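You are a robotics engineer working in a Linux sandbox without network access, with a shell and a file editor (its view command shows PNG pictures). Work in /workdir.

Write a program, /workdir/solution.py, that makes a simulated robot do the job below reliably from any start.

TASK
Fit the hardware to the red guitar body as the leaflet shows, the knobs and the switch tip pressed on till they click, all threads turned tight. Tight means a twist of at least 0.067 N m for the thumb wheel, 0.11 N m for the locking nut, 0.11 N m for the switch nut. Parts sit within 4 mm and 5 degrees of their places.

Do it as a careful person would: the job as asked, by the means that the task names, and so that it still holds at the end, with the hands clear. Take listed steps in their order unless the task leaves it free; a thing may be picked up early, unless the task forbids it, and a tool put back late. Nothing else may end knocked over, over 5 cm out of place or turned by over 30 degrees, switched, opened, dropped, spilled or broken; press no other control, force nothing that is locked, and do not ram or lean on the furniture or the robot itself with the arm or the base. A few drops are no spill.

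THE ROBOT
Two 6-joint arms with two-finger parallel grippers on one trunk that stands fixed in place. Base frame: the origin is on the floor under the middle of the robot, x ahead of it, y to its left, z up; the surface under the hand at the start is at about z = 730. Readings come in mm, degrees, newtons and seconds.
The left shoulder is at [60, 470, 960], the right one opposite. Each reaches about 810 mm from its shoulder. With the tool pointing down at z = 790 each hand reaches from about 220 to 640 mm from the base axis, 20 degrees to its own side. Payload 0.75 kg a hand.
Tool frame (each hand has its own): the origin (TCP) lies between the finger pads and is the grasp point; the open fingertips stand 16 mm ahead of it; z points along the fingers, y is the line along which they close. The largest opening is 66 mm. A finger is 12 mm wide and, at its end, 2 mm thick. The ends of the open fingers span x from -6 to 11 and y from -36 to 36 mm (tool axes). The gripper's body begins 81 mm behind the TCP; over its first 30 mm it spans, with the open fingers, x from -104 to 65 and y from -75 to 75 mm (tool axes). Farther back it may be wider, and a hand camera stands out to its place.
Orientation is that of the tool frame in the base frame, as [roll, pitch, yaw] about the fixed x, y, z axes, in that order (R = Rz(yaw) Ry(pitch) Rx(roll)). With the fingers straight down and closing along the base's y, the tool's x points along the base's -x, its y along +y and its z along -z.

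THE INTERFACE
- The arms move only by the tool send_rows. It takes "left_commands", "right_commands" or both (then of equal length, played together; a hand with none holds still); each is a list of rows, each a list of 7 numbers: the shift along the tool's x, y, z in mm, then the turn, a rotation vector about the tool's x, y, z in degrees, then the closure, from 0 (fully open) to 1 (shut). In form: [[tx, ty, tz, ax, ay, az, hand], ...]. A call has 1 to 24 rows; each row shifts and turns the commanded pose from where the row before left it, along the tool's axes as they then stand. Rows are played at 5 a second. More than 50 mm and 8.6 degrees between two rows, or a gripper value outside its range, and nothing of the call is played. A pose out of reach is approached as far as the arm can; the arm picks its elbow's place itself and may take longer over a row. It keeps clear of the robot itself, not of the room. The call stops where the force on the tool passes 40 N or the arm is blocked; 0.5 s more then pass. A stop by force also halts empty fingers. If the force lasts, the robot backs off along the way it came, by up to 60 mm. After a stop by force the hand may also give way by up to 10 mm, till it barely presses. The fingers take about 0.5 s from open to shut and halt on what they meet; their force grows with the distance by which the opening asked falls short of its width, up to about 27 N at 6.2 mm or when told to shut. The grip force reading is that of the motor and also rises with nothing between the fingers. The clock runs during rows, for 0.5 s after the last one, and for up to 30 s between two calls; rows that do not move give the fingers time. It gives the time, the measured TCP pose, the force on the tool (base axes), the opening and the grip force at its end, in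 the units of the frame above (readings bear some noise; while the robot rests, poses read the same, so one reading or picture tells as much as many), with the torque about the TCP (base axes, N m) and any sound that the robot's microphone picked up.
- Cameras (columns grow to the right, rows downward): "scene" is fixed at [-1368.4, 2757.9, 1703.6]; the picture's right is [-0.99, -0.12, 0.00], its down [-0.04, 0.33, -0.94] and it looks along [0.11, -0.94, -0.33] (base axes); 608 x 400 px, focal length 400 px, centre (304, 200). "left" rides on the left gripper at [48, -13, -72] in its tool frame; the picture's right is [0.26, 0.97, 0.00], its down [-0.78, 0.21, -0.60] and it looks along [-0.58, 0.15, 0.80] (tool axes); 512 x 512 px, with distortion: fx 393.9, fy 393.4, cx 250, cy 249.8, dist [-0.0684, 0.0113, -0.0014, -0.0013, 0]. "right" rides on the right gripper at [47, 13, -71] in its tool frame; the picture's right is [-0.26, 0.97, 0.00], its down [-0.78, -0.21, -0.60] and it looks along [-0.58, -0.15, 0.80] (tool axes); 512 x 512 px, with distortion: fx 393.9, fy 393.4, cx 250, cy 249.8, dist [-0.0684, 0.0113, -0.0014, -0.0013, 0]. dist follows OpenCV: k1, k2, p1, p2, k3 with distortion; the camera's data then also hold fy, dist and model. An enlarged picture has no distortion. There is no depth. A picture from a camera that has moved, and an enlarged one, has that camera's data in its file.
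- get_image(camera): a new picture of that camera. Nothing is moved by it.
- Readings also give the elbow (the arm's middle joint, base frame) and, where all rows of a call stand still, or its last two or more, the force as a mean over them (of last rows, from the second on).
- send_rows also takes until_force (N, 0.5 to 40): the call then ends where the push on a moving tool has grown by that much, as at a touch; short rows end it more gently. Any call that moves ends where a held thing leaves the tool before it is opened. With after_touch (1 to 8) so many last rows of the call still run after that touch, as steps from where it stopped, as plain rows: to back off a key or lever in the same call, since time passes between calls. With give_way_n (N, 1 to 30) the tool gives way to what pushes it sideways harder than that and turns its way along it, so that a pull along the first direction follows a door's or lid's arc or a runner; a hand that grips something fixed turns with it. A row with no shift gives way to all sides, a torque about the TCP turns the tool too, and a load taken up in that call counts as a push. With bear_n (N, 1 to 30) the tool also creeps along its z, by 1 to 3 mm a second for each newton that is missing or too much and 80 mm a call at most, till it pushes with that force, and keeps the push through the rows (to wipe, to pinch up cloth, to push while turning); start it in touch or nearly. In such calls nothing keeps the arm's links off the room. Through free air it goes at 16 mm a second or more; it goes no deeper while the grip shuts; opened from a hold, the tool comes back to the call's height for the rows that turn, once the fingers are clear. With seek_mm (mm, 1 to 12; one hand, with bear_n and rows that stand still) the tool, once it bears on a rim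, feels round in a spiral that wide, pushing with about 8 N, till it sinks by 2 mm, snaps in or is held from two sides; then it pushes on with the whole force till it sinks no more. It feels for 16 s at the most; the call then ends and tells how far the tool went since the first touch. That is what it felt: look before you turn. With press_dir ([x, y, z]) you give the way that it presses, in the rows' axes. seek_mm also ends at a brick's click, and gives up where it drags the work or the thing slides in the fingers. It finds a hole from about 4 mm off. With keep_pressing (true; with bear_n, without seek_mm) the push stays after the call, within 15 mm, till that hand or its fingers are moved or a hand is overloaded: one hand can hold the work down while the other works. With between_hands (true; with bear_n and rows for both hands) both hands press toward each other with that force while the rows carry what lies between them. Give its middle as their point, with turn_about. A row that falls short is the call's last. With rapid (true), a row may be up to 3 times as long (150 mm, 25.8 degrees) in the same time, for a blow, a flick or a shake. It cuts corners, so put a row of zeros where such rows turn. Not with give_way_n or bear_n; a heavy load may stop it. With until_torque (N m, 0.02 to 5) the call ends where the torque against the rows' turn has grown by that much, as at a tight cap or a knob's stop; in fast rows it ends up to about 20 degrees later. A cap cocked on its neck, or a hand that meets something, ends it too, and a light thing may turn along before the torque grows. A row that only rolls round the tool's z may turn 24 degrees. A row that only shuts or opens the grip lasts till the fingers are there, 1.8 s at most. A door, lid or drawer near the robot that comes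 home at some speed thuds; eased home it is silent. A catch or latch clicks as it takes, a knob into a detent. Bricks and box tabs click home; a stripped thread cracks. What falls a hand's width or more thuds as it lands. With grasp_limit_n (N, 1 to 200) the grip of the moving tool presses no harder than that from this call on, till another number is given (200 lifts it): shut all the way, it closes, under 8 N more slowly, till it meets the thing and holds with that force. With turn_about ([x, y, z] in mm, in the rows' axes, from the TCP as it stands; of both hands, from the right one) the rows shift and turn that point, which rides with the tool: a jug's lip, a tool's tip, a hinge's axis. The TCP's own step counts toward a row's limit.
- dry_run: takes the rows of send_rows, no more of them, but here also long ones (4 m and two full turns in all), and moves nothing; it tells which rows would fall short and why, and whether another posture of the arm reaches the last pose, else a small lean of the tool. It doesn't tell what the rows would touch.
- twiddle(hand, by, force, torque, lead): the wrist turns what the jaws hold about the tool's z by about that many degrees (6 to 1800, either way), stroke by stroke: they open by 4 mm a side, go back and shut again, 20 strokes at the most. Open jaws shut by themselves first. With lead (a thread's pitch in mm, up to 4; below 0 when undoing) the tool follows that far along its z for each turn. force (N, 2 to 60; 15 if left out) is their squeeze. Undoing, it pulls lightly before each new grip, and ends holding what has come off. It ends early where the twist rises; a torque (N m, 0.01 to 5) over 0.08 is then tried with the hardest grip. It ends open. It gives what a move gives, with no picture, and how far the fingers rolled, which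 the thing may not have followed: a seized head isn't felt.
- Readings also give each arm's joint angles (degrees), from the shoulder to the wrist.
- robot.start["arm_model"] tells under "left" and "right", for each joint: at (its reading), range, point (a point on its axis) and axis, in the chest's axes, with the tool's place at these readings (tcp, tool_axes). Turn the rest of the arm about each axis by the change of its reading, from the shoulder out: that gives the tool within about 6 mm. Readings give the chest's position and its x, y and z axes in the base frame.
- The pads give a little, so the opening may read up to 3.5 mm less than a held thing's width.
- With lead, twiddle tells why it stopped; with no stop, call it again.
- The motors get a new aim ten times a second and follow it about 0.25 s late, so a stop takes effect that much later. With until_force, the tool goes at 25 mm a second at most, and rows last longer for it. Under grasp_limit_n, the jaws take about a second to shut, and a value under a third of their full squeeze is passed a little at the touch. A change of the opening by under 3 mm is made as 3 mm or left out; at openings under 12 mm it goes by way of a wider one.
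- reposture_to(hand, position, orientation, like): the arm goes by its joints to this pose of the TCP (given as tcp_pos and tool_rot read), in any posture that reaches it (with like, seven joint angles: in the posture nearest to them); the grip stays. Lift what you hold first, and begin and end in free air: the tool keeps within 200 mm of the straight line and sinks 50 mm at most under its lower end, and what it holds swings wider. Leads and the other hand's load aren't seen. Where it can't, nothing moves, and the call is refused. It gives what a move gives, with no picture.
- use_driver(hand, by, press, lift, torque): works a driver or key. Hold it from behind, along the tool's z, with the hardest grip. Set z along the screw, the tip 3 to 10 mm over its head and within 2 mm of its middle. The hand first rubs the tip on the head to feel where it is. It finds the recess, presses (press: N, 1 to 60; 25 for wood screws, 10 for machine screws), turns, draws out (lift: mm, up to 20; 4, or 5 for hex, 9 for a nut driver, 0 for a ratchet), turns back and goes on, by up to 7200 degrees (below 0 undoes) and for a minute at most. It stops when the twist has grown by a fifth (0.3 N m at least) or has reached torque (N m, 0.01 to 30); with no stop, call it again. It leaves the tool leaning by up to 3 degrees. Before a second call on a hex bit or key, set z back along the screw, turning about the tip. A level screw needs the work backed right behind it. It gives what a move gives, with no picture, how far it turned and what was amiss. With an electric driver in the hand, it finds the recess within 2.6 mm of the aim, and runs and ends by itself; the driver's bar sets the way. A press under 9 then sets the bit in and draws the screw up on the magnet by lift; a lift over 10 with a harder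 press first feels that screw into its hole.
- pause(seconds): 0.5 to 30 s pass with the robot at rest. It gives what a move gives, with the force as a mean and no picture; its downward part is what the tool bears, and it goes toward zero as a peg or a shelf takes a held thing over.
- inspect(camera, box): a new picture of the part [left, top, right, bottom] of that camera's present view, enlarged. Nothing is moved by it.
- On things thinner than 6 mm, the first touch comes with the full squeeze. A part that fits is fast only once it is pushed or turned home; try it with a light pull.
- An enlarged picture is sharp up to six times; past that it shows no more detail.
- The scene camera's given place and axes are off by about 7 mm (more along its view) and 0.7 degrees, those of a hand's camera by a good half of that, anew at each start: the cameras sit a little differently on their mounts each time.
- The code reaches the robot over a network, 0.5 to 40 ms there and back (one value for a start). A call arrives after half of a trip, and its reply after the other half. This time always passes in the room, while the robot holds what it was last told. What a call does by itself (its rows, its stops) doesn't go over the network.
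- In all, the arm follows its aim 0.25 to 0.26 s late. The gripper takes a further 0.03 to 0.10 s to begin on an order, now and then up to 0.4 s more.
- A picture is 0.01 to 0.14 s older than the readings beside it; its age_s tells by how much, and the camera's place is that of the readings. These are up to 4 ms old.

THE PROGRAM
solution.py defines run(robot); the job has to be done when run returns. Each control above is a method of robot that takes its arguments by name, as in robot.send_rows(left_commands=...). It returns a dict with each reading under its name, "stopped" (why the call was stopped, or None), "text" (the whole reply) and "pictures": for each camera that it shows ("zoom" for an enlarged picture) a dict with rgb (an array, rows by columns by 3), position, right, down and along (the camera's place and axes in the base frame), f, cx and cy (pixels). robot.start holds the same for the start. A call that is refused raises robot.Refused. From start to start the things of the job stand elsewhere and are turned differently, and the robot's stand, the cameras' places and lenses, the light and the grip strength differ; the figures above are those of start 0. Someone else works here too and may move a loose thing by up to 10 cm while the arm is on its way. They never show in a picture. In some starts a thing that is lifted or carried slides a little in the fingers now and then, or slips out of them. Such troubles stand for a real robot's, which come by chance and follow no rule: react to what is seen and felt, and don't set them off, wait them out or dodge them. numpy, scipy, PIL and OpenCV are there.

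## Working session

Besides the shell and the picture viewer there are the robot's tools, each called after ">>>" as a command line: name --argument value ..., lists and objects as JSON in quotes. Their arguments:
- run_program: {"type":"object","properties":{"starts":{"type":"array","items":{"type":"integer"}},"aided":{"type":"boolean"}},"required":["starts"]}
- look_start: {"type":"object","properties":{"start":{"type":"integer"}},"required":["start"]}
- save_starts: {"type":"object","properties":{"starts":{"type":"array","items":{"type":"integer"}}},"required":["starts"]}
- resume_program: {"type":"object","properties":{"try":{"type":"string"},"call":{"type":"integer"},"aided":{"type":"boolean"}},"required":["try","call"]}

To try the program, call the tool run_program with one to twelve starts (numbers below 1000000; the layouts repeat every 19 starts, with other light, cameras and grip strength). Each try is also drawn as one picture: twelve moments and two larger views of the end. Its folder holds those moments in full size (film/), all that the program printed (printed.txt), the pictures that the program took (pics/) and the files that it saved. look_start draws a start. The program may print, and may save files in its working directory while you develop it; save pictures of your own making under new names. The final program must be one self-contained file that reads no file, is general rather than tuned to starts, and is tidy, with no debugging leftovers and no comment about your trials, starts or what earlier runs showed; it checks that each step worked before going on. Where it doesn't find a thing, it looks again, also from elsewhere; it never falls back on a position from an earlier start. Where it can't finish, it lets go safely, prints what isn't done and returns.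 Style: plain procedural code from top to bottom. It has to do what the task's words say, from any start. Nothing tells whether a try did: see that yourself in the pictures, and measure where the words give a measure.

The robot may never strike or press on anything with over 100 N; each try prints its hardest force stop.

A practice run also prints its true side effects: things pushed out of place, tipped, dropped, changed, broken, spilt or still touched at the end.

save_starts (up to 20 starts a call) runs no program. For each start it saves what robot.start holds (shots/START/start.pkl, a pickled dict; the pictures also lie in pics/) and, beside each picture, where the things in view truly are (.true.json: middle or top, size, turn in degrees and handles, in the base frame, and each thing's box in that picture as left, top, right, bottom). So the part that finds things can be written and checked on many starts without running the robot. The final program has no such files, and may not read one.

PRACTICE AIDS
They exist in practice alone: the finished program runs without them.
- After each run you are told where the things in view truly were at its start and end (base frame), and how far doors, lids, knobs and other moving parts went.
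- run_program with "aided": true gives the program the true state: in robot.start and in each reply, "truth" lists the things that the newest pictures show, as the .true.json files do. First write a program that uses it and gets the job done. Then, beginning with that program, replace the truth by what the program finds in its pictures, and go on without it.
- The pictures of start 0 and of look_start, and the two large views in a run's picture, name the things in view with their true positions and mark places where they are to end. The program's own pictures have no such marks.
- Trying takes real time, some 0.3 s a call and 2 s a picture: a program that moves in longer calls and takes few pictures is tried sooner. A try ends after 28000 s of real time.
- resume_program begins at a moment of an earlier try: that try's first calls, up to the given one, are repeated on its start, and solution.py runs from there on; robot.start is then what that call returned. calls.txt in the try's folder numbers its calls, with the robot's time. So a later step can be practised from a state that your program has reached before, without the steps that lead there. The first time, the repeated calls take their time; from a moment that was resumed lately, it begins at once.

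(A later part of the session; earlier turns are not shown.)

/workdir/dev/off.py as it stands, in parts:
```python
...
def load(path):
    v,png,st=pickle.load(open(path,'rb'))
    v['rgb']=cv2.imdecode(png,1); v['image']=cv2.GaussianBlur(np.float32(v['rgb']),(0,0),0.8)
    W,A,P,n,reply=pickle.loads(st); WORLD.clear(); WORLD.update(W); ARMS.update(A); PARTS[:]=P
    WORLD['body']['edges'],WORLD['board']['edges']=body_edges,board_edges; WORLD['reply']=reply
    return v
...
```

```bash
cd /workdir/dev; for f in x6.py x3.py x12.py x13.py x14.py x15.py x16.py x17.py x17b.py xc.py o12.py off.py mont.py; do echo "=== $f"; cat $f; done
```

```text
=== x6.py
def say(): dlog("BODY", WORLD["body"]["pose"][:3, 3], "%.1f" % heading(WORLD["body"]["pose"]), WORLD["body"]["pose"][:3, 2] * 57.3)
def cal():
    for hand, y in (("left", 330), ("right", -450)):
        travel(hand, pointing([290, y, 940], 0))
        dlog(calibrate_camera(hand), ARMS[hand]["mount"][:3, 3])
    v = look("right")
    f = sight(v, "board", level(520, -425, BOARD_Z), 130, range(-36, 37, 3)); note_sighting(v, "board", f)
    for spot, dist, yaw, lean in (((-50, 0), 260, 0, 0), ((-70, 30), 200, 60, 0), ((-60, -30), 200, -50, 0), ((40, 0), 220, 0, 15)):
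        B = WORLD["board"]["pose"]
        travel("right", viewpoint("right", apply(B, [*spot, 0]), dist, yaw, lean))
        v = look("right"); f = fit(v, board_edges, B, [1.5, 1.5, 4, 10, 10, 6], (14, 10, 7, 5, 4, 3, 2, 2))
        if f["share"] < .6: f = sight(v, "board", B, 30, range(-6, 7, 3))
        note_sighting(v, "board", f); dlog(ARMS["right"]["errors"], WORLD["board"]["pose"][:3, 3])
    G = level(557, 5, BODY_Z)
    for hand, spot, dist, yaw, lean in (("right", (-20, -70), 280, 40, 0), ("right", (-20, -90), 210, 85, 0), ("right", (-20, -80), 210, 10, 10),
       ("left", (-40, 20), 300, -30, 0), ("left", (-60, 50), 220, 10, 0), ("left", (-60, 30), 220, -80, 0), ("left", (-20, 10), 200, -45, 20)):
        if hand == "left" and WORLD["reply"]["right_tcp_pos"][1] > -300: travel("right", pointing([290, -350, 940], 0))
        travel(hand, viewpoint(hand, apply(G, [*spot, 0]), dist, yaw, lean))
        v = look(hand); f = sight(v, "body", G, 60, range(-15, 16, 3))
        if f: note_sighting(v, "body", f); G = WORLD["body"]["pose"]
        dlog(ARMS[hand]["errors"], G[:3, 3], heading(G))
    checkpoint("cal")
def run(robot):
    begin(Spy(robot)); cal()
    drag("left", level(503, 24, BODY_Z, 6.5)); travel("left", pointing([290, 330, 940], 0))
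    h = "right"; look_at_body(h); say()
    drag(h, level(435, -16, BODY_Z, 24)); look_at_body(h); say()
    checkpoint("half")
=== x3.py
def say(): dlog("BODY", WORLD["body"]["pose"][:3, 3], "%.1f" % heading(WORLD["body"]["pose"]), WORLD["body"]["pose"][:3, 2] * 57.3)
def run(robot):
    restore(Spy(robot), BLOB)
    travel("left", pointing([290, 330, 940], 0))
    h = "right"
    shove(h, (-43, -35), 180, level(485, -8, BODY_Z, -1.5)); look_at_body(h); say()
    shove(h, (27, -180), 0, level(513, 21, BODY_Z, 19)); look_at_body(h); say()
    checkpoint("half")
    shove(h, (-43, -35), 180, level(343, -35, BODY_Z, 11)); look_at_body(h); say()
    checkpoint("station")
=== x12.py
def result(h, part, dist=170, yaw=50):
    k = KINDS[part["kind"]]
    travel(h, viewpoint(h, place_of(part, k["home"] + k["size"][2] / 2)[:3, 3], dist, yaw)); v = look(h); refit(v, "body")
    p = fit_part(v, part, place_of(part, k["home"]), [1, 1, 2, 2, 2, 4])
    if p is not None: show("result", inv(place_of(part, 0)) @ p)
def run(robot):
    restore(Spy(robot), BLOB)
    h = "right"
    park(h)
    for spot, lean, idx in (((440, 300), 0, (6, 7)), ((650, 290), 20, (2, 3))):
        travel("left", viewpoint("left", np.array([*spot, 740.]), 300, -15, lean)); v = look("left")
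        for i in idx:
            PARTS[i]["pose"] = search(v, PARTS[i], level(*spot, BENCH_Z), 150)
    for i in (2, 3):
        part = PARTS[i]
        park(h)
        assert hand_over(part)
        checkpoint("s%d" % i)
        assert pick(h, part) and seat(h, part)
        let_go(h, part); part["fitted"] = True
        result(h, part)
        checkpoint("p%d" % i)
=== x13.py
def result(h, part, dist=170, yaw=50):
    k = KINDS[part["kind"]]; ARMS[h]["opening"] = 66
    travel(h, viewpoint(h, place_of(part, k["home"] + k["size"][2] / 2)[:3, 3], dist, yaw)); v = look(h); refit(v, "body")
    p = fit_part(v, part, place_of(part, k["home"]), [1, 1, 2, 2, 2, 4])
    if p is not None: show("result", inv(place_of(part, 0)) @ p)
def run(robot):
    restore(Spy(robot), BLOB)
    h = "right"
    for i in (4, 5):
        part = PARTS[i]
        assert pick(h, part) and seat(h, part)
        dlog("PEAK", tighten(h, part))
        let_go(h, part); part["fitted"] = True
        result(h, part)
        checkpoint("p%d" % i)
    for i in (6, 7):
        part = PARTS[i]
        park(h)
        assert hand_over(part)
        checkpoint("s%d" % i)
        assert pick(h, part) and seat(h, part)
        let_go(h, part); part["fitted"] = True
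        result(h, part)
        checkpoint("p%d" % i)
=== x14.py
def true_yaw(name, near):
    WORLD["robot"].get_image(camera="right")
    ts = DEV["truth"]; ts = ts["things"] if isinstance(ts, dict) else ts
    c = [t for t in ts if t["name"] == name and norm(np.array(t["centre"][:2]) - near[:2]) < 20]
    return (c[0]["yaw"], c[0]["centre"][2]) if c else None
def mz(h, n=6): return np.mean([call("pause", seconds=0.5)[h + "_moment"][2] for _ in range(n)])
def run(robot):
    restore(Spy(robot), BLOB)
    h = "right"; part = PARTS[4]; k = KINDS[part["kind"]]; k["rest"], k["home"] = 20, 15.2
    assert pick(h, part) and seat(h, part)
    at = place_of(part, 0)[:3, 3]
    dlog("YAW", true_yaw("locking nut", at)); dlog(DEV["truth"])
    turned = 0
    while turned < 2090:
        s = read_joints(h)[5]; roll(h, min(150 - s, 2100 - turned)); turned += read_joints(h)[5] - s
        dlog("YAW", turned, true_yaw("locking nut", at))
        regrip(h, part, np.interp(turned, [0, 2180], [20, 15.2]), -150, 1.5)
        dlog("YAW regrip", true_yaw("locking nut", at))
    checkpoint("near")
    for i in range(36):
        roll(h, 4, 4); turned += 4; m0 = WORLD["reply"][h + "_moment"][2]
        m = mz(h, 4)
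        dlog("STEP", turned, m0, "%.3f" % m, true_yaw("locking nut", at), WORLD["reply"][h + "_opening"], WORLD["reply"][h + "_finger_force"], difference(read_pose(h), ARMS[h]["aim"])[2])
=== x15.py
def true_yaw(name, near):
    WORLD["robot"].get_image(camera="right")
    ts = DEV["truth"]; ts = ts["things"] if isinstance(ts, dict) else ts
    c = [t for t in ts if t["name"] == name and norm(np.array(t["centre"][:2]) - near[:2]) < 20]
    return (c[0]["yaw"], c[0]["centre"][2]) if c else None
def run(robot):
    restore(Spy(robot), BLOB)
    h = "right"; part = PARTS[4]; at = place_of(part, 0)[:3, 3]
    regrip(h, part, 15, -150, 2)
    roll(h, 8, 4)
    for T in (0.03, 0.03, 0.03, 0.04, 0.05, 0.06, 0.07, 0.08, 0.10, 0.12):
        s = read_joints(h)[5]; ok = roll(h, 40, 2.5, until_torque=T)
        dlog("UT", T, ok, "%.1f" % (read_joints(h)[5] - s), true_yaw("locking nut", at), WORLD["reply"][h + "_moment"][2], WORLD["reply"]["stopped"])
        if read_joints(h)[5] > 110: regrip(h, part, 15, -150, 2)
    for rate in (3, 6, 12, 23, 23):
        for k in range(2):
            regrip(h, part, 15, -30, 2)
            roll(h, 46, rate); r = WORLD["reply"]
            dlog("RATE", rate, true_yaw("locking nut", at), r[h + "_moment"][2], r[h + "_opening"], (inv(tool_pose(h)) @ place_of(part, 20))[:3, 3])
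=== x16.py
def result(h, part, dist=170, yaw=50):
    k = KINDS[part["kind"]]; ARMS[h]["opening"] = 66
    travel(h, viewpoint(h, place_of(part, k["home"] + k["size"][2] / 2)[:3, 3], dist, yaw)); v = look(h); refit(v, "body")
    p = fit_part(v, part, place_of(part, k["home"]), [1, 1, 2, 2, 2, 4])
    if p is not None: show("result", inv(place_of(part, 0)) @ p)
import traceback
def run(robot):
    restore(Spy(robot), BLOB)
    h = "right"
    for i in (6, 7, 8, 9, 10, 11, 12, 16):
        part = PARTS[i]; k = KINDS[part["kind"]]
        dlog("=====", i, part["kind"])
        if part["slot"] is None:
            park(h); assert hand_over(part)
        if not pick(h, part):
            dlog("NO PICK"); checkpoint("nopick%d" % i)
            if ARMS[h]["holds"]: return
            rise(h, 40); continue
        ok = seat(h, part); checkpoint("seated%d" % i)
        if not ok: return
        if "twist" in k:
            dlog(run_down(h, part), pull_tight(h, part))
        if i >= 12:
            for j in range(6):
                play({h: [raised(ARMS[h]["aim"], -2)]}); dlog("   PRESS", held_height(h, part), WORLD["reply"][h + "_wrist_force"])
                if WORLD["reply"][h + "_wrist_force"][2] > 22: break
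        let_go(h, part); part["fitted"] = True
        result(h, part)
        checkpoint("p%d" % i)
=== x17.py
def result(h, part, dist=170, yaw=50):
    k = KINDS[part["kind"]]; ARMS[h]["opening"] = 66
    travel(h, viewpoint(h, place_of(part, k["home"] + k["size"][2] / 2)[:3, 3], dist, yaw)); v = look(h); refit(v, "body")
    p = fit_part(v, part, place_of(part, k["home"]), [1, 1, 2, 2, 2, 4])
    if p is not None: show("result", inv(place_of(part, 0)) @ p)
def true_yaw(name, near):
    WORLD["robot"].get_image(camera="right")
    ts = DEV["truth"]; ts = ts["things"] if isinstance(ts, dict) else ts
    c = [t for t in ts if t["name"] == name and norm(np.array(t["centre"][:2]) - near[:2]) < 20]
    return (c[0]["yaw"], c[0]["centre"][2]) if c else None
_regrip = regrip
def regrip(h, part, *a):
    _regrip(h, part, *a); dlog("YAW", true_yaw(part["kind"], place_of(part, 0)[:3, 3]))
def run(robot):
    restore(Spy(robot), BLOB)
    h = "right"; KINDS["switch nut"]["run"] = 0
    for i in (11, 12, 14, 16):
        part = PARTS[i]; k = KINDS[part["kind"]]
        dlog("=====", i, part["kind"])
        if i > 11 and not pick(h, part):
            dlog("NO PICK"); checkpoint("nopick%d" % i)
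            if ARMS[h]["holds"]: return
            rise(h, 40); continue
        ok = seat(h, part); checkpoint("seated%d" % i)
        if not ok: return
        if "twist" in k:
            dlog("YAW", true_yaw(part["kind"], place_of(part, 0)[:3, 3]))
            k["run"] = 2160
            turned = 0
            while turned < 3000:
                s = read_joints(h)[5]; free = roll(h, 150 - s, 12, until_torque=0.05); turned += max(30, read_joints(h)[5] - s); dlog("turned", turned, free)
                if not free: break
                regrip(h, part, np.interp(turned, [0, 2160], [8.5, 2.5]), -150, 1.0)
            dlog(pull_tight(h, part))
        if i in (12, 16):
            for j in range(8):
                play({h: [raised(ARMS[h]["aim"], -2)]}); dlog("   PRESS", held_height(h, part), WORLD["reply"][h + "_wrist_force"])
                if WORLD["reply"][h + "_wrist_force"][2] > 24: break
        let_go(h, part); part["fitted"] = True
        result(h, part); dlog("YAW", true_yaw(part["kind"], place_of(part, 0)[:3, 3]))
        checkpoint("p%d" % i)
        if i in (12, 14):
            ARMS[h]["opening"] = 0; top = place_of(part, 28)[:3, 3]
            P = pointing(top, outward(h, top), 0, FINGER_END) @ level(-3.3, 0, 0)
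            travel(h, raised(P, 10)); settle(h, P, 1.5)
            for j in range(20):
                play({h: [raised(ARMS[h]["aim"], -2)]}); dlog("   TOP", apply(inv(place_of(part, 0)) @ tool_pose(h), [3.3, 0, FINGER_END]), WORLD["reply"][h + "_wrist_force"])
                if WORLD["reply"][h + "_wrist_force"][2] > 32: break
            ease(h); rise(h, 40); result(h, part); dlog("YAW", true_yaw(part["kind"], place_of(part, 0)[:3, 3]))
=== x17b.py
def true_yaw(name, near):
    WORLD["robot"].get_image(camera="right")
    ts = DEV["truth"]; ts = ts["things"] if isinstance(ts, dict) else ts
    c = [t for t in ts if t["name"] == name and norm(np.array(t["centre"][:2]) - near[:2]) < 20]
    return (c[0]["yaw"], c[0]["centre"][2]) if c else None
_regrip = regrip
def regrip(h, part, *a):
    _regrip(h, part, *a); dlog("YAW", true_yaw(part["kind"], place_of(part, 0)[:3, 3]))
def run(robot):
    restore(Spy(robot), BLOB)
    h = "right"; KINDS["switch nut"]["run"] = 0
    for i in (11, 12, 14, 16):
        part = PARTS[i]; k = KINDS[part["kind"]]
        dlog("=====", i, part["kind"])
        if i > 11 and not pick(h, part):
            dlog("NO PICK"); checkpoint("nopick%d" % i)
            if ARMS[h]["holds"]: return
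            rise(h, 40); continue
        ok = seat(h, part); checkpoint("seated%d" % i)
        if not ok: return
        if "twist" in k:
            dlog("YAW", true_yaw(part["kind"], place_of(part, 0)[:3, 3]))
            k["run"] = 2160
            turned = 0
            while turned < 3000:
                s = read_joints(h)[5]; free = roll(h, 150 - s, 12, until_torque=0.05); turned += max(30, read_joints(h)[5] - s); dlog("turned", turned, free)
                if not free: break
                regrip(h, part, np.interp(turned, [0, 2160], [8.5, 2.5]), -150, 1.0)
            dlog(pull_tight(h, part))
        if i in (12, 16):
            for j in range(8):
                play({h: [raised(ARMS[h]["aim"], -2)]}); dlog("   PRESS", held_height(h, part), WORLD["reply"][h + "_wrist_force"])
                if WORLD["reply"][h + "_wrist_force"][2] > 24: break
        let_go(h, part); part["fitted"] = True
        result(h, part); dlog("YAW", true_yaw(part["kind"], place_of(part, 0)[:3, 3]))
        checkpoint("p%d" % i)
        if i in (12, 14):
            ARMS[h]["opening"] = 0; top = place_of(part, 28)[:3, 3]
            P = pointing(top, outward(h, top), 0, FINGER_END) @ level(-3.3, 0, 0)
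            travel(h, raised(P, 10)); settle(h, P, 1.5)
            for j in range(20):
                play({h: [raised(ARMS[h]["aim"], -2)]}); dlog("   TOP", apply(inv(place_of(part, 0)) @ tool_pose(h), [3.3, 0, FINGER_END]), WORLD["reply"][h + "_wrist_force"])
                if WORLD["reply"][h + "_wrist_force"][2] > 32: break
            ease(h); rise(h, 40); result(h, part); dlog("YAW", true_yaw(part["kind"], place_of(part, 0)[:3, 3]))
=== xc.py
def result(h, part, dist=170, yaw=50):
    k = KINDS[part["kind"]]; ARMS[h]["opening"] = 66
    travel(h, viewpoint(h, place_of(part, k["home"] + k["size"][2] / 2)[:3, 3], dist, yaw)); v = look(h); refit(v, "body")
    p = fit_part(v, part, place_of(part, k["home"]), [1, 1, 2, 2, 2, 4])
    if p is not None: show("result", inv(place_of(part, 0)) @ p)
=== o12.py
from off import *
def tip_model(R=5.4,zc=14.6,r=4.7):
    def tip_edges(eye):
        ray=np.array([0,0,zc])-eye
        ball=circle(0,0,0,R,ANY,32)
        ball=moved(ball,frame(Rotation.align_vectors([ray],[[0,0,1]])[0].as_matrix(),[0,0,zc]))
        ball=ball[ball[:,2]>zc-0.2*R]
        foot=circle(0,0,0,r,ANY,36)
        return np.vstack([ball, hollow(far_side(hollow(foot),eye,0.2)), flanks(eye,0,0,r,0,7,ANY,5)])
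    return tip_edges
V=[load('../runs/040_start6/v%04d.pkl'%n) for n in (859,861,863)]
G=level(560.6,-502.2,739,0)
def res(x):
    M=tip_model(*x[:3]); P=level(x[3],x[4],739,0); out=[]
    for v in V:
        C=inv(P)@v['camera']; E=M(C[:3,3]); out.append((C,E,v))
    return out
x=np.array([5.4,14.6,4.7,560.6,-502.2])
for it in range(8):
    base=res(x); goals=[]
    for C,E,v in base:
        u,n=edge_normals(v,C,E); d,ok=nearest_edges(v,E,u,n,4 if it<3 else 2); goals.append((u+d[:,None]*n,n,ok))
    def f(y):
        o=[]
        for (C,E,v),(g,n,ok) in zip(res(y),goals):
            if len(E)!=len(g): return np.full(sum(len(g[0]) for g in goals),5.)
            o.append(((project(v,C,E[:,:3])-g)*n).sum(1)*ok)
        return np.concatenate(o)
    r=least_squares(f,x,loss='soft_l1',f_scale=.5,diff_step=1e-5); x=r.x; print(x,np.sqrt(np.mean(r.fun**2)))
M=tip_model(*x[:3]); ims=[draw(v,M,level(x[3],x[4],739,0),3,(170,100,330,260)) for v in V]
for n in (867,869,875,883,890):
    v=load('../runs/040_start6/v%04d.pkl'%n); p=PARTS[16]
    if n==867: g=inv(V[2]['tool'])@level(x[3],x[4],739,heading(v['tool']@p['in_tool'])); g[1,3]=0; print(g[:3,3])
    F=fit(v,M,v['tool']@g,[1,8,1,2,1,.5],(9,7,5,3,2,2)); g=inv(v['tool'])@F['pose']; print(n,F['count'],F['share'],g[:3,3],g[:3,2]*57.3,apply(g,[0,0,14.6]))
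    ims.append(draw(v,M,F['pose'],3,(170,110,330,270)))
grid(ims,4)
=== off.py
# offline helpers: load the sources and a saved view
import glob,pickle,cv2,numpy as np
src="".join(open(f).read() for f in sorted(glob.glob('/workdir/dev/src/[a-y]_*.py')))
dlog=print; exec(src)
np.set_printoptions(precision=2,suppress=True,linewidth=200)
def load(path):
    v,png,st=pickle.load(open(path,'rb'))
    v['rgb']=cv2.imdecode(png,1); v['image']=cv2.GaussianBlur(np.float32(v['rgb']),(0,0),0.8)
    W,A,P,n,reply=pickle.loads(st); WORLD.clear(); WORLD.update(W); ARMS.update(A); PARTS[:]=P
    WORLD['body']['edges'],WORLD['board']['edges']=body_edges,board_edges; WORLD['reply']=reply
    return v
def draw(view,model,pose,scale=1,box=None):
    C=inv(pose)@view['camera']; E=model(C[:3,3]); E=E[in_sight(view,C,E[:,:3])]
    im=np.ascontiguousarray(view['rgb'][:,:,::-1]); x0=y0=0
    if box is not None: x0,y0,x1,y1=box; im=im[y0:y1,x0:x1]
    im=cv2.resize(im,None,fx=scale,fy=scale,interpolation=cv2.INTER_CUBIC)
    if len(E):
        u,n=edge_normals(view,C,E); d,ok=nearest_edges(view,E,u,n,2); ok&=np.abs(d)<1.2
        for q,k in zip((u-[x0,y0]+.5)*scale-.5,ok): cv2.circle(im,(int(q[0]*16),int(q[1]*16)),16,(0,220,0) if k else (255,0,255),-1,cv2.LINE_AA,4)
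    return im
def calls(run):
    out=[]; fh=open('/workdir/runs/%s/calls.pkl'%run,'rb')
    while True:
        try: out.append(pickle.load(fh))
        except EOFError: return out
def plot(x,y,title='',c=None,lines=False,size=(400,300)):
    im=np.full((size[1],size[0],3),255,np.uint8); x,y=np.asarray(x,float),np.asarray(y,float)
    lo=np.array([x.min(),y.min()]); sp=np.array([np.ptp(x),np.ptp(y)])+1e-9
    f=lambda a,b:(int(35+(a-lo[0])/sp[0]*(size[0]-45)),int(size[1]-20-(b-lo[1])/sp[1]*(size[1]-40)))
    for k in (0,1):
        st=10**np.floor(np.log10(sp[k]/3)); st*=1 if sp[k]/st<8 else 2 if sp[k]/st<16 else 5
        for t in np.arange(np.ceil(lo[k]/st),(lo[k]+sp[k])/st)*st:
            p=f(t,lo[1]) if k==0 else f(lo[0],t); q=f(t,lo[1]+sp[1]) if k==0 else f(lo[0]+sp[0],t)
            cv2.line(im,p,q,(220,)*3); cv2.putText(im,'%g'%round(t,4),(p[0]-8,p[1]+14) if k==0 else (1,p[1]+4),0,.35,(0,0,0))
    c=np.arange(len(x)) if c is None else np.asarray(c,float); col=cv2.applyColorMap(np.uint8(255*(c-c.min())/(np.ptp(c)+1e-9))[:,None],cv2.COLORMAP_JET)[:,0]
    for i in range(len(x)):
        cv2.circle(im,f(x[i],y[i]),2,tuple(map(int,col[i])),-1)
        if lines and i: cv2.line(im,f(x[i-1],y[i-1]),f(x[i],y[i]),(150,)*3)
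    cv2.putText(im,title,(40,13),0,.45,(0,0,0)); return im
def grid(ims,cols,out='/workdir/pics/m1.png'):
    ims=list(ims)
    while len(ims)%cols: ims.append(np.zeros_like(ims[0]))
    cv2.imwrite(out,np.vstack([np.hstack(ims[i:i+cols]) for i in range(0,len(ims),cols)]))
=== mont.py
import sys,cv2,numpy as np
def mont(files,out,cols=3,size=512):
    ims=[]
    for f in files:
        im=cv2.imread(f) if isinstance(f,str) else f
        im=cv2.resize(im,(size,size),interpolation=cv2.INTER_AREA if im.shape[0]>size else cv2.INTER_CUBIC)
        if isinstance(f,str): cv2.putText(im,f.split('/')[-1][:-4],(4,14),0,0.5,(255,0,255),1)
        ims.append(im)
    while len(ims)%cols: ims.append(np.zeros_like(ims[0]))
    cv2.imwrite(out,np.vstack([np.hstack(ims[i:i+cols]) for i in range(0,len(ims),cols)]))
if __name__=='__main__':
    mont(sys.argv[4:],sys.argv[1],int(sys.argv[2]),int(sys.argv[3]))
```

```bash
cd /workdir; ls; ls runs; ls shots; ls start0/pics
```

```text
__pycache__
dev
pics
runs
shots
solution.py
start0
002_start1
003_start0
004_start0
005_start0
006_start1
007_start1
008_start3
009_start3
010_start3
011_start3
012_start3
013_start3
014_start3
015_start3
016_start3
017_start3
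018_start3
019_start2
020_start4
020_start5
020_start6
021_start6
022_start6
023_start6
024_start4
024_start6
025_start6
026_start6
027_start6
028_start6
029_start6
030_start6
031_start6
032_start6
033_start6
034_start6
035_start6
036_start6
037_start6
038_start6
039_start6
040_start6
0
1
10
11
12
13
14
15
16
17
18
2
3
4
5
6
7
8
9
000_left.json
000_left.png
000_right.json
000_right.png
000_scene.json
000_scene.png
```

View /workdir/start0/pics/000_scene.png

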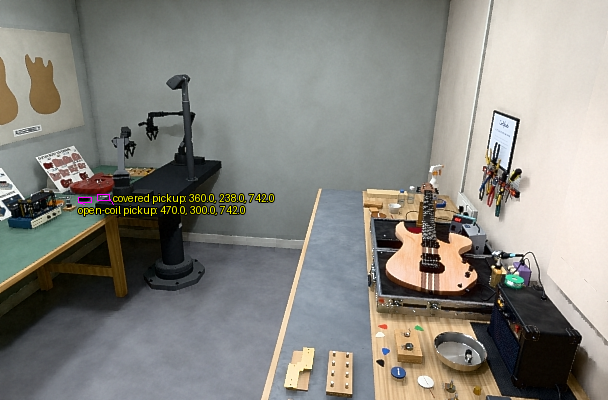

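```bash
cd /workdir/dev; python3 -c "
import pickle,pprint
L=pickle.load(open('layouts.pkl','rb'))
print(type(L)); 
k=list(L)[0] if isinstance(L,dict) else 0
pprint.pprint(L[k])
" | head -60; ls ../shots/3 ../shots/3/pics; cat ../runs/021_start6/dev.txt | cut -c1-200 | head -120
```

```text
<class 'tuple'>
[array([[ 9.81627183e-01, -1.90808995e-01,  0.00000000e+00,
         4.92000000e+02],
       [ 1.90808995e-01,  9.81627183e-01,  0.00000000e+00,
        -4.38000000e+02],
       [ 0.00000000e+00,  0.00000000e+00,  1.00000000e+00,
         0.00000000e+00],
       [ 0.00000000e+00,  0.00000000e+00,  0.00000000e+00,
         1.00000000e+00]]),
 array([[ 9.65925826e-01, -2.58819045e-01,  0.00000000e+00,
         5.24000000e+02],
       [ 2.58819045e-01,  9.65925826e-01,  0.00000000e+00,
        -4.26000000e+02],
       [ 0.00000000e+00,  0.00000000e+00,  1.00000000e+00,
         0.00000000e+00],
       [ 0.00000000e+00,  0.00000000e+00,  0.00000000e+00,
         1.00000000e+00]]),
 array([[ 9.70295726e-01,  2.41921896e-01,  0.00000000e+00,
         5.99000000e+02],
       [-2.41921896e-01,  9.70295726e-01, -0.00000000e+00,
        -4.24000000e+02],
       [-0.00000000e+00,  0.00000000e+00,  1.00000000e+00,
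         0.00000000e+00],
       [ 0.00000000e+00,  0.00000000e+00,  0.00000000e+00,
         1.00000000e+00]]),
 array([[ 9.56304756e-01,  2.92371705e-01,  0.00000000e+00,
         5.02000000e+02],
       [-2.92371705e-01,  9.56304756e-01, -0.00000000e+00,
        -4.40000000e+02],
       [-0.00000000e+00,  0.00000000e+00,  1.00000000e+00,
         0.00000000e+00],
       [ 0.00000000e+00,  0.00000000e+00,  0.00000000e+00,
         1.00000000e+00]]),
 array([[ 9.13545458e-01,  4.06736643e-01,  0.00000000e+00,
         5.18000000e+02],
       [-4.06736643e-01,  9.13545458e-01, -0.00000000e+00,
        -4.41000000e+02],
       [-0.00000000e+00,  0.00000000e+00,  1.00000000e+00,
         0.00000000e+00],
       [ 0.00000000e+00,  0.00000000e+00,  0.00000000e+00,
         1.00000000e+00]]),
 array([[ 9.96194698e-01,  8.71557427e-02,  0.00000000e+00,
         5.09000000e+02],
       [-8.71557427e-02,  9.96194698e-01, -0.00000000e+00,
        -3.97000000e+02],
       [-0.00000000e+00,  0.00000000e+00,  1.00000000e+00,
         0.00000000e+00],
       [ 0.00000000e+00,  0.00000000e+00,  0.00000000e+00,
         1.00000000e+00]]),
 array([[ 9.94521895e-01, -1.04528463e-01,  0.00000000e+00,
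         5.51000000e+02],
       [ 1.04528463e-01,  9.94521895e-01,  0.00000000e+00,
        -4.38000000e+02],
       [ 0.00000000e+00,  0.00000000e+00,  1.00000000e+00,
         0.00000000e+00],
       [ 0.00000000e+00,  0.00000000e+00,  0.00000000e+00,
         1.00000000e+00]]),
 array([[ 9.87688341e-01, -1.56434465e-01,  0.00000000e+00,
         5.61000000e+02],
       [ 1.56434465e-01,  9.87688341e-01,  0.00000000e+00,
../shots/3:
pics
start.pkl

../shots/3/pics:
000_left.json
000_left.png
000_left.true.json
000_right.json
000_right.png
000_right.true.json
000_scene.json
000_scene.png
000_scene.true.json
#39 61s   l [288.3, 332.2, 941.2] F[0.9, -0.1, 2.6] Mz0.01 o66.0/0.0  
#40 65s   r [523.5, -27.2, 828.1] F[-4.9, -5.8, 1.5] Mz-0.07 o0.0/20.1  
#41 67s   r [528.4, -25.3, 806.8] F[1.5, 1.6, 1.9] Mz-0.06 o0.0/20.7  
#42 68s   r [526.7, -27.0, 804.4] F[1.3, 1.8, 2.6] Mz-0.08 o0.0/20.0  
#43 70s   r [526.8, -26.8, 786.3] F[-8.7, -8.3, 3.4] Mz-0.05 o0.0/20.8  
#44 71s   r [527.4, -27.3, 785.2] F[12.4, 10.8, -1.7] Mz-0.13 o0.0/20.4  
       19 [ 8.43 -0.75 -3.3 ] [-0.29 -1.4   0.89] lag [-8.57  0.6   2.72]
#45 73s   r [518.4, -32.9, 787.6] F[7.0, -10.8, 3.2] Mz0.05 o0.0/20.2  
       13 [17.   -2.45 -0.43] [ 1.57 -3.23  5.19] lag [-57.39  42.56  -9.84]
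#46 74s   r [501.2, -36.6, 788.4] F[30.1, 14.0, 2.0] Mz-0.03 o0.0/19.8  
       8 [17.93 -2.32  1.39] [ 0.7  -4.16  6.34] lag [-65.39  40.98  -9.  ]
#47 76s   r [477.8, -41.0, 787.4] F[26.3, 10.1, 4.9] Mz-0.07 o0.0/19.6  
       2 [12.4  -2.72  1.74] [-0.01 -4.17  6.62] lag [-63.23  37.34  -6.92]
#48 77s   r [456.1, -44.4, 786.0] F[26.5, 10.2, 7.2] Mz-0.06 o0.0/20.6  
       -3 [ 8.96 -2.16  1.64] [-0.53 -3.96  6.65] lag [-61.54  34.33  -5.33]
#49 80s   r [461.9, -49.3, 847.6] F[1.3, 2.8, -4.5] Mz-0.01 o0.0/20.3  
#50 83s   r [400.3, -89.6, 929.7] F[1.4, 1.3, 2.4] Mz-0.01 o65.7/0.2  
    f0051_1 body 371 0.99 [ 0.12  0.04  1.92 -2.37 -0.83  0.89] [491.66  -5.81 778.89] -2.6
    f0051_2 body 371 0.98 [ 0.12  0.04 -4.07  7.53 -1.1   0.88] [491.66  -5.81 778.88] -2.6
    f0051_3 body 359 0.24 [ 1.08  0.79  4.47 -3.9   0.7   1.5 ] [512.75  -7.05 779.5 ] -3.0
BODY [491.66  -5.81 778.88] -2.6 [ 0.04 -0.12 57.3 ]
#52 86s   r [490.7, -186.8, 829.5] F[1.0, 0.8, 3.2] Mz-0.03 o0.0/20.5  
#53 87s   r [490.8, -187.7, 798.4] F[1.7, 0.5, 3.5] Mz-0.06 o0.0/20.0  
#54 89s   r [489.8, -188.3, 782.3] F[1.0, 1.2, 1.8] Mz-0.01 o0.0/20.7  
#55 90s   r [493.8, -186.9, 782.0] F[-10.4, -4.7, 8.6] Mz0.02 o0.0/20.2  
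       20 [-5.6   1.69 -0.93] [-0.05  0.26 -0.44] lag [ 5.21 -1.38  0.61]
#56 91s   r [508.8, -182.5, 784.2] F[-21.8, -11.0, 11.2] Mz0.0 o0.0/20.9  
       20 [-12.51  -5.14   1.33] [-0.18  2.34 -0.59] lag [14.79  1.27  9.2 ]
#57 92s   r [518.8, -177.4, 786.0] F[4.2, 1.5, 0.5] Mz-0.06 o0.0/0.0 stopped in row 4 (right hand): the force on the tool passed its limit at 40 N (the readings are from after the stop); the commanded
#58 94s   r [507.3, -182.0, 856.9] F[0.7, 0.9, -4.1] Mz0.01 o0.0/0.1  
#59 97s   r [360.6, -106.0, 934.4] F[0.9, 1.0, 2.0] Mz0.04 o66.0/0.0  
    f0060_4 body 370 0.99 [ 0.1   0.03 -0.03 -2.01 -2.47  0.55] [501.93  -1.51 778.55] 1.0
    f0060_5 body 370 0.99 [ 0.1   0.04 -3.03 10.59 -1.54  0.53] [501.93  -1.52 778.53] 1.0
    f0060_6 body 362 0.31 [ 0.11 -2.09 -3.32 11.55 -0.09  0.21] [490.15  -1.7  778.21] 0.7
BODY [501.93  -1.52 778.55] 1.0 [ 0.03 -0.09 57.3 ]
== checkpoint half 60
#61 100s   r [471.0, -34.3, 830.0] F[0.7, 1.6, 2.9] Mz-0.02 o0.0/20.5  
#62 102s   r [470.5, -37.0, 795.3] F[4.8, 5.7, 1.0] Mz-0.02 o0.0/20.5  
#63 103s   r [472.8, -37.6, 800.6] F[2.9, 2.6, 1.1] Mz-0.01 o0.0/20.3  
#64 105s   r [472.7, -33.6, 792.1] F[-1.2, -1.0, 3.7] Mz-0.01 o0.0/20.3  
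#65 106s   r [467.3, -37.0, 786.2] F[-6.2, -8.0, 2.2] Mz0.0 o0.0/20.4  
       2 [ 3.57 -1.02  0.57] [-0.18 -0.3   0.45] lag [-3.87  1.   -1.07]
#66 108s   r [458.6, -42.0, 787.1] F[7.8, -6.3, -2.2] Mz-0.05 o0.0/20.2  
       -4 [14.93 -0.59  2.45] [ 0.15 -2.82  4.95] lag [-50.51  31.94  -4.91]
#67 110s   r [438.0, -47.8, 786.5] F[26.0, 13.0, 1.3] Mz-0.05 o0.0/20.7  
       -8 [15.01 -0.59  2.79] [-0.59 -3.5   5.85] lag [-57.57  30.41  -4.61]
#68 111s   r [408.4, -52.5, 786.5] F[27.2, 12.0, 5.3] Mz-0.08 o0.0/20.2  
       -8 [7.01 0.82 2.87] [-0.6  -2.99  5.44] lag [-56.62  27.47  -6.02]
#69 112s   r [379.6, -56.3, 785.4] F[21.5, 7.8, 5.1] Mz-0.06 o0.0/20.4  
       -8 [-0.19  3.06  1.85] [-0.59 -2.77  5.16] lag [-52.47  23.04  -6.39]
#70 114s   r [354.1, -60.7, 784.9] F[20.3, 7.5, 6.8] Mz0.0 o0.0/20.3  
       -8 [-4.1   4.66  1.42] [-0.56 -2.57  4.53] lag [-48.04  18.13  -6.84]
#71 115s   r [335.2, -67.0, 784.6] F[19.8, 8.7, 5.7] Mz-0.01 o0.0/20.6  
       -8 [-1.29  4.28  1.23] [-0.96 -2.8   4.58] lag [-48.25  14.36  -7.28]
#72 116s   r [316.7, -74.1, 784.6] F[22.4, 9.9, 6.8] Mz-0.15 o0.0/20.2  
       -8 [1.88 3.09 1.33] [-1.19 -3.11  4.91] lag [-50.25  11.58  -7.93]
#73 119s   r [322.1, -79.0, 851.8] F[0.1, 0.6, -5.0] Mz0.03 o0.0/20.2  
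#74 122s   r [268.8, -128.8, 931.2] F[0.7, 0.9, 3.4] Mz-0.04 o65.9/0.1  
    f0075_7 body 374 0.95 [ 0.1  -0.87 -0.11 -1.24 -0.69 -0.49] [345.72 -29.83 777.51] 7.9
    f0075_8 body 374 0.95 [ 0.07 -0.87 -3.11  8.72 -0.62 -0.49] [345.71 -29.84 777.51] 7.9
    f0075_9 body 371 0.21 [ 0.53  3.92  2.12  4.88  0.63 -1.5 ] [371.78 -26.57 776.5 ] 7.1
BODY [345.7  -29.84 777.51] 7.9 [-0.84 -0.21 57.29]
== checkpoint station 75
```

```bash
cd /workdir/dev; for f in x4.py x5.py x7.py x8.py x9.py; do echo "=== $f"; cat $f; done; ls ../runs/02[0-6]*/ck* 
```

```text
=== x4.py
def rel(h, tag):
    v = look(h); f = fit(v, body_edges, WORLD["body"]["pose"], [2, 2, 6, 15, 15, 8], (16, 12, 9, 7, 5, 3, 2, 2))
    if f["share"] < .6: f = sight(v, "body", WORLD["body"]["pose"], 40, range(-9, 10, 3)) or f
    if f["share"] > .6: WORLD["body"]["pose"] = level(*f["pose"][:2, 3], BODY_Z, heading(f["pose"]))
    dlog(tag, "stud in tool", apply(inv(v["tool"]) @ f["pose"], [*STUDS[0], 15]), "lag", (ARMS[h]["aim"] - read_pose(h))[:3, 3], difference(ARMS[h]["aim"], read_pose(h))[:3])
def run(robot):
    restore(Spy(robot), BLOB)
    h = "right"; G = WORLD["body"]["pose"]
    p = apply(G, [*STUDS[0], 7]) + 9 * unit(55)
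    P = reaching(h, p, 55) @ frame(np.eye(3), [-3, 0, 0])
    ARMS[h]["opening"] = 30
    travel(h, raised(P, 30)); settle(h, P, 1.5); rel(h, "open")
    set_opening(h, 0); rel(h, "shut"); zoom(h, p, 100, "z1")
    for i in range(12):
        if not play({h: line(ARMS[h]["aim"], shifted(ARMS[h]["aim"], 8 * unit(220)), 4)}): break
        rel(h, "pull%d" % i)
        if i == 4: call("pause", seconds=5); rel(h, "waited"); zoom(h, apply(tool_pose(h), [0, 0, 10]), 100, "z2")
=== x5.py
def run(robot):
    begin(Spy(robot))
    pickle.dump({k: v for k, v in robot.start.items() if k != "pictures"}, open("start.pkl", "wb"))
    h = "right"; A = ARMS[h]
    play({"left": line(ARMS["left"]["aim"], pointing([290, 330, 940], 0))})
    def go(p, step=40): play({h: line(A["aim"], p, step)})
    rng = np.random.default_rng(0)
    for P in (pointing([400, -60, 830], 60), pointing([420, -400, 800], 0), pointing([500, -40, 850], 45, 30)):
        go(raised(P, 60)); go(P, 10)
        for o in (30, 30, 0, 0, 30): set_opening(h, o)
        call("pause", seconds=3)
        for axis in (unit(outward(h, P[:3, 3])), unit(outward(h, P[:3, 3]) + 90), np.array([0, 0, 1.])):
            for s in (2, 4, 6, 9, 12, 9, 6, 3, 0, -3, -6, -9, -12, -6, 0):
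                go(shifted(P, s * axis))
            set_opening(h, 0); set_opening(h, 30)
        for k in range(3):
            for s in (2, 4, 0, -2, -4, 0):
                go(nudge(P, np.eye(6)[k] * s))
        go(raised(P, 60))
    # loaded: press the closed fingers on the bench
    P = pointing([300, -330, 770], 30); A["opening"] = 0
    go(raised(P, 100)); go(P, 10)
    for z in range(765, 700, -5): go(pointing([300, -330, z], 30))
    for z in range(710, 790, 10): go(pointing([300, -330, z], 30))
    go(raised(P, 100))
=== x7.py
def show(tag, T): dlog("      ", tag, T[:3, 3], T[:3, 2] * 57.3)
def run(robot):
    restore(Spy(robot), BLOB)
    h = "right"; part = PARTS[0]; K = KINDS[part["kind"]]; arm = ARMS[h]
    B = WORLD["board"]["pose"]; P = B @ level(*part["slot"])
    yaw = outward(h, P[:3, 3])
    def grasp(P): return pointing(P[:3, 3] + [0, 0, K["grip"]], yaw, 0, FINGER_END) @ level(-0.5, 0, 0)
    arm["opening"] = 40
    glide(h, [raised(grasp(P), 130), raised(grasp(P), 40)])
    for ups in ((24, 14), (8, 3.5, 0), None):
        v = look(h); B = refit(v, "board", B)
        P = fit_part(v, part, B @ level(*part["slot"]), [.3, .3, .3, 3, 3, .3]); show("in tool", inv(v["tool"]) @ P)
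        for up in ups or (): glide(h, [raised(grasp(P), up)], 5); dlog("       miss", difference(raised(grasp(P), up), tool_pose(h)))
    set_opening(h, 0)
    v = look(h); B = refit(v, "board", B)
    P = fit_part(v, part, B @ level(*part["slot"]), [.3, .3, .3, 3, 3, .3]); show("in tool", inv(v["tool"]) @ P)
    part["in_tool"] = inv(v["tool"]) @ P; part["taken"] = True; arm["holds"] = part
    T = tool_pose(h); glide(h, [raised(T, 7)], 2.5);  dlog("       miss", difference(raised(T, 7), tool_pose(h))); glide(h, [raised(T, 40)], 12)
    v = look(h); refit(v, "board", B); P = fit_part(v, part, v["tool"] @ part["in_tool"], [2, 2, 1, 3, 3, 1]); show("in tool", inv(v["tool"]) @ P)
    checkpoint("held")
    G = WORLD["body"]["pose"]
    def over(G, z):
        T = G @ level(*part["spot"], z); T = T @ level(0, 0, 0, outward(h, T[:3, 3]) - heading(T @ inv(part["in_tool"]) @ level(0, 0, 0, 180)))
        return T @ inv(part["in_tool"])
    glide(h, [raised(T, 110), over(G, 80), over(G, 55)])
    for zs in ((42, 34), (28, 24), None):
        v = look(h); G = refit(v, "body", G)
        P = fit_part(v, part, v["tool"] @ part["in_tool"], [2, 2, 1, 3, 3, 1]); show("in tool", inv(v["tool"]) @ P)
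        show("on body", inv(G) @ v["tool"] @ part["in_tool"])
        for z in zs or (): glide(h, [over(G, z)], 5); dlog("       miss", difference(over(G, z), tool_pose(h)))
    WORLD["G"] = G
    zoom(h, P[:3, 3], 100, "z2")
    checkpoint("over")
=== x8.py
def run(robot):
    begin(Spy(robot)); h = "right"; arm = ARMS[h]; log = []; rng = np.random.default_rng(1)
    def go(tag, P, f=lower, **k):
        q0 = joints_for(h, read_pose(h)); lag0 = arm["lag"].copy()
        f(h, P if f is lower else [P], **k); q1 = joints_for(h, read_pose(h))
        log.append((tag, q0, joints_for(h, P), q1, joints_for(h, arm["aim"]), lag0, difference(P, tool_pose(h))))
        time.sleep(rng.random())
    for r, lean in ((300, 0), (380, 0), (440, 0), (500, 0), (545, 0), (580, 0), (640, 20)):
        P = pointing([60 + r, -470, 810], 0, lean)
        go((r, "far"), raised(P, 30)); go((r, "+8"), raised(P, 8))
        for k in range(6): go((r, "s%d" % k), P)
        go((r, "-3"), raised(P, -3)); go((r, "-6"), raised(P, -6)); go((r, "cont"), raised(P, -11), glide, step=2); go((r, "up"), raised(P, -3), glide, step=2.5)
    pickle.dump(log, open("id.pkl", "wb"))
=== x9.py
def run(robot):
    restore(Spy(robot), BLOB)
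    h = "right"; part = PARTS[0]; arm = ARMS[h]; G = WORLD["body"]["pose"]
    watch(apply(G, [37, 0, 15]))
    def over(G, z):
        T = G @ level(*part["spot"], z); T = T @ level(0, 0, 0, outward(h, T[:3, 3]) - heading(T @ inv(part["in_tool"]) @ level(0, 0, 0, 180)))
        return T @ inv(part["in_tool"])
    def where(): show("on body", inv(G) @ tool_pose(h) @ part["in_tool"])
    lower(h, over(G, 45), [raised(tool_pose(h), 80), over(G, 80)])
    v = look(h); G = refit(v, "body", G)
    part["in_tool"] = inv(v["tool"]) @ fit_part(v, part, v["tool"] @ part["in_tool"], [.5, .5, 1, 3, 3, .5]); show("in tool", part["in_tool"])
    lower(h, over(G, 28)); where()
    for i in range(5):
        lower(h, over(G, 23.5)); where()
        if norm(difference(over(G, 23.5), tool_pose(h))[3:5]) < 0.5: break
    WORLD["G"] = G
    zoom("left", apply(G, [37, 0, 15]), 50, "z0")
    checkpoint("over")
    for z in (20, 17, 14, 11, 8):
        glide(h, [over(G, z)], 1.5, free=False); where(); zoom("left", apply(G, [37, 0, 15]), 50, "z%d" % z)
    dlog(WORLD["reply"]["text"])
    checkpoint("on")
../runs/020_start4/ck_cal.pkl
../runs/020_start4/ck_half.pkl
../runs/020_start5/ck_cal.pkl
../runs/020_start5/ck_half.pkl
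../runs/020_start6/ck_cal.pkl
../runs/020_start6/ck_half.pkl
../runs/021_start6/ck_half.pkl
../runs/021_start6/ck_station.pkl
../runs/023_start6/ck_pre.pkl
../runs/026_start6/ck_held.pkl
```

```bash
cd /workdir/dev; python3 -c "
import json,numpy as np
for s in range(19):
    D={}
    for c in ('scene','left','right'):
        t=json.load(open('../shots/%d/pics/000_%s.true.json'%(s,c)))
        ts=t['things'] if isinstance(t,dict) else t
        for x in ts: D.setdefault(x['name'],x)
    if s==3: print(list(D)); print(D.get('covered pickup'))
    print(s,*['%s %s %s|'%(n[:6],np.round(D[n].get('centre',[0,0])[:2]).astype(int),D[n].get('yaw')) for n in D if any(k in n for k in ('pickup','bridge','tail','guitar','board')) and 'ring' not in n])
"; head -c 2500 ../runs/040_start6/printed.txt; ls ../runs/040_start6 | grep -v '^[vf][0-9]'
```

```text
0 open-c [470 300] -76.0| covere [360 238] -64.0| guitar [630 283] -60.0| tailpi [742 251] -118.0|
1 open-c [457 289] -76.0| covere [340 271] -114.0| tailpi [652 321] -116.0|
2 open-c [387 272] -66.0| covere [426 352] -80.0| guitar [701 261] -66.0| tailpi [684 344] -95.0|
['open-coil pickup', 'pickup ring', 'covered pickup', 'guitar bridge', 'tailpiece', 'switch washer', 'thumb wheel', 'locking nut', 'volume knob', 'tone knob', 'switch nut']
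{'name': 'covered pickup', 'centre': [470.0, 378.0, 742.0], 'size': [38.0, 84.0, 25.0], 'yaw': -70.0, 'tilt': 0, 'foot_top_z': [730.0, 755.0], 'box': [54, 194, 68, 200]}
3 open-c [412 274] -54.0| covere [470 378] -70.0| guitar [620 243] -80.0| tailpi [582 336] -125.0|
4 open-c [418 263] -75.0| covere [460 329] -87.0| guitar [719 266] -71.0| tailpi [606 302] -98.0|
5 open-c [412 260] -89.0| covere [499 361] -88.0| guitar [676 246] -94.0| tailpi [705 339] -115.0|
6 open-c [498 245] -79.0| covere [496 328] -98.0| guitar [676 243] -70.0| tailpi [690 343] -123.0|
7 open-c [415 256] -75.0| covere [390 346] -59.0| guitar [522 258] -66.0| tailpi [715 299] -101.0|
8 open-c [498 273] -93.0| tailpi [597 335] -84.0| guitar [557 -30] -90.0|
9 open-c [501 291] -77.0| covere [378 318] -96.0| guitar [596 237] -94.0| tailpi [581 348] -89.0|
10 open-c [502 289] -89.0| covere [469 348] -88.0| guitar [617 255] -84.0|
11 open-c [475 265] -84.0| covere [420 343] -123.0| guitar [600 264] -79.0| tailpi [539 341] -87.0|
12 open-c [476 263] -88.0| covere [500 342] -69.0| guitar [655 254] -93.0| tailpi [701 319] -120.0|
13 open-c [466 252] -96.0| covere [408 334] -103.0| guitar [655 259] -80.0| tailpi [574 332] -118.0|
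14 open-c [506 263] -91.0| covere [475 334] -107.0| guitar [642 250] -88.0| tailpi [641 298] -81.0|
15 open-c [396 250] -71.0| covere [474 344] -86.0| tailpi [634 345] -57.0|
16 open-c [381 250] -97.0| covere [374 339] -90.0| tailpi [728 233] -89.0| parts  [ 443 -422] -107.0|
17 open-c [374 248] -98.0| covere [445 360] -70.0| guitar [527 254] -95.0| tailpi [738 315] -111.0|
18 open-c [503 239] -86.0| covere [364 251] -69.0| guitar [656 240] -89.0| tailpi [569 309] -100.0| guitar [557 -30] -90.0|
calls.pkl
calls.txt
ck_p11.pkl
ck_p12.pkl
ck_p14.pkl
ck_seated11.pkl
ck_seated12.pkl
ck_seated14.pkl
ck_seated16.pkl
dev.txt
film
film.png
pics
printed.txt
solution.py
```

>>> look_start --start 7

```text
time_s: 0.0
left_tcp_pos: [285.8, -30.1, 957.2]
left_tool_rot: [179.0, -0.4, 179.8]
left_wrist_force: [-0.6, 1.2, -0.1]
left_moment: [0.01, 0.02, -0.03]
left_opening: 66.0
left_finger_force: 0.1
left_joint angles: [65.7, 44.8, 0.0, 40.2, 0.0, 96.1, 65.4]
left_elbow: [164.1, 239.0, 1130.9]
right_tcp_pos: [302.3, -325.1, 1013.8]
right_tool_rot: [-179.7, -0.7, -179.9]
right_wrist_force: [0.7, 0.3, -0.3]
right_moment: [0.02, -0.04, 0.0]
right_opening: 66.0
right_finger_force: 0.0
right_joint angles: [30.8, -13.2, 0.0, 113.2, 0.1, 80.8, 30.6]
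right_elbow: [50.9, -475.0, 1265.9]
chest position: [0.1, -0.1, 959.9]
chest axes: [[1.0, 0.0, 0.0], [0.0, 1.0, 0.0], [0.0, 0.0, 1.0]]
pictures: runs/041_start7/pics/000_scene.png, runs/041_start7/pics/000_right.png, runs/041_start7/pics/000_left.png
```

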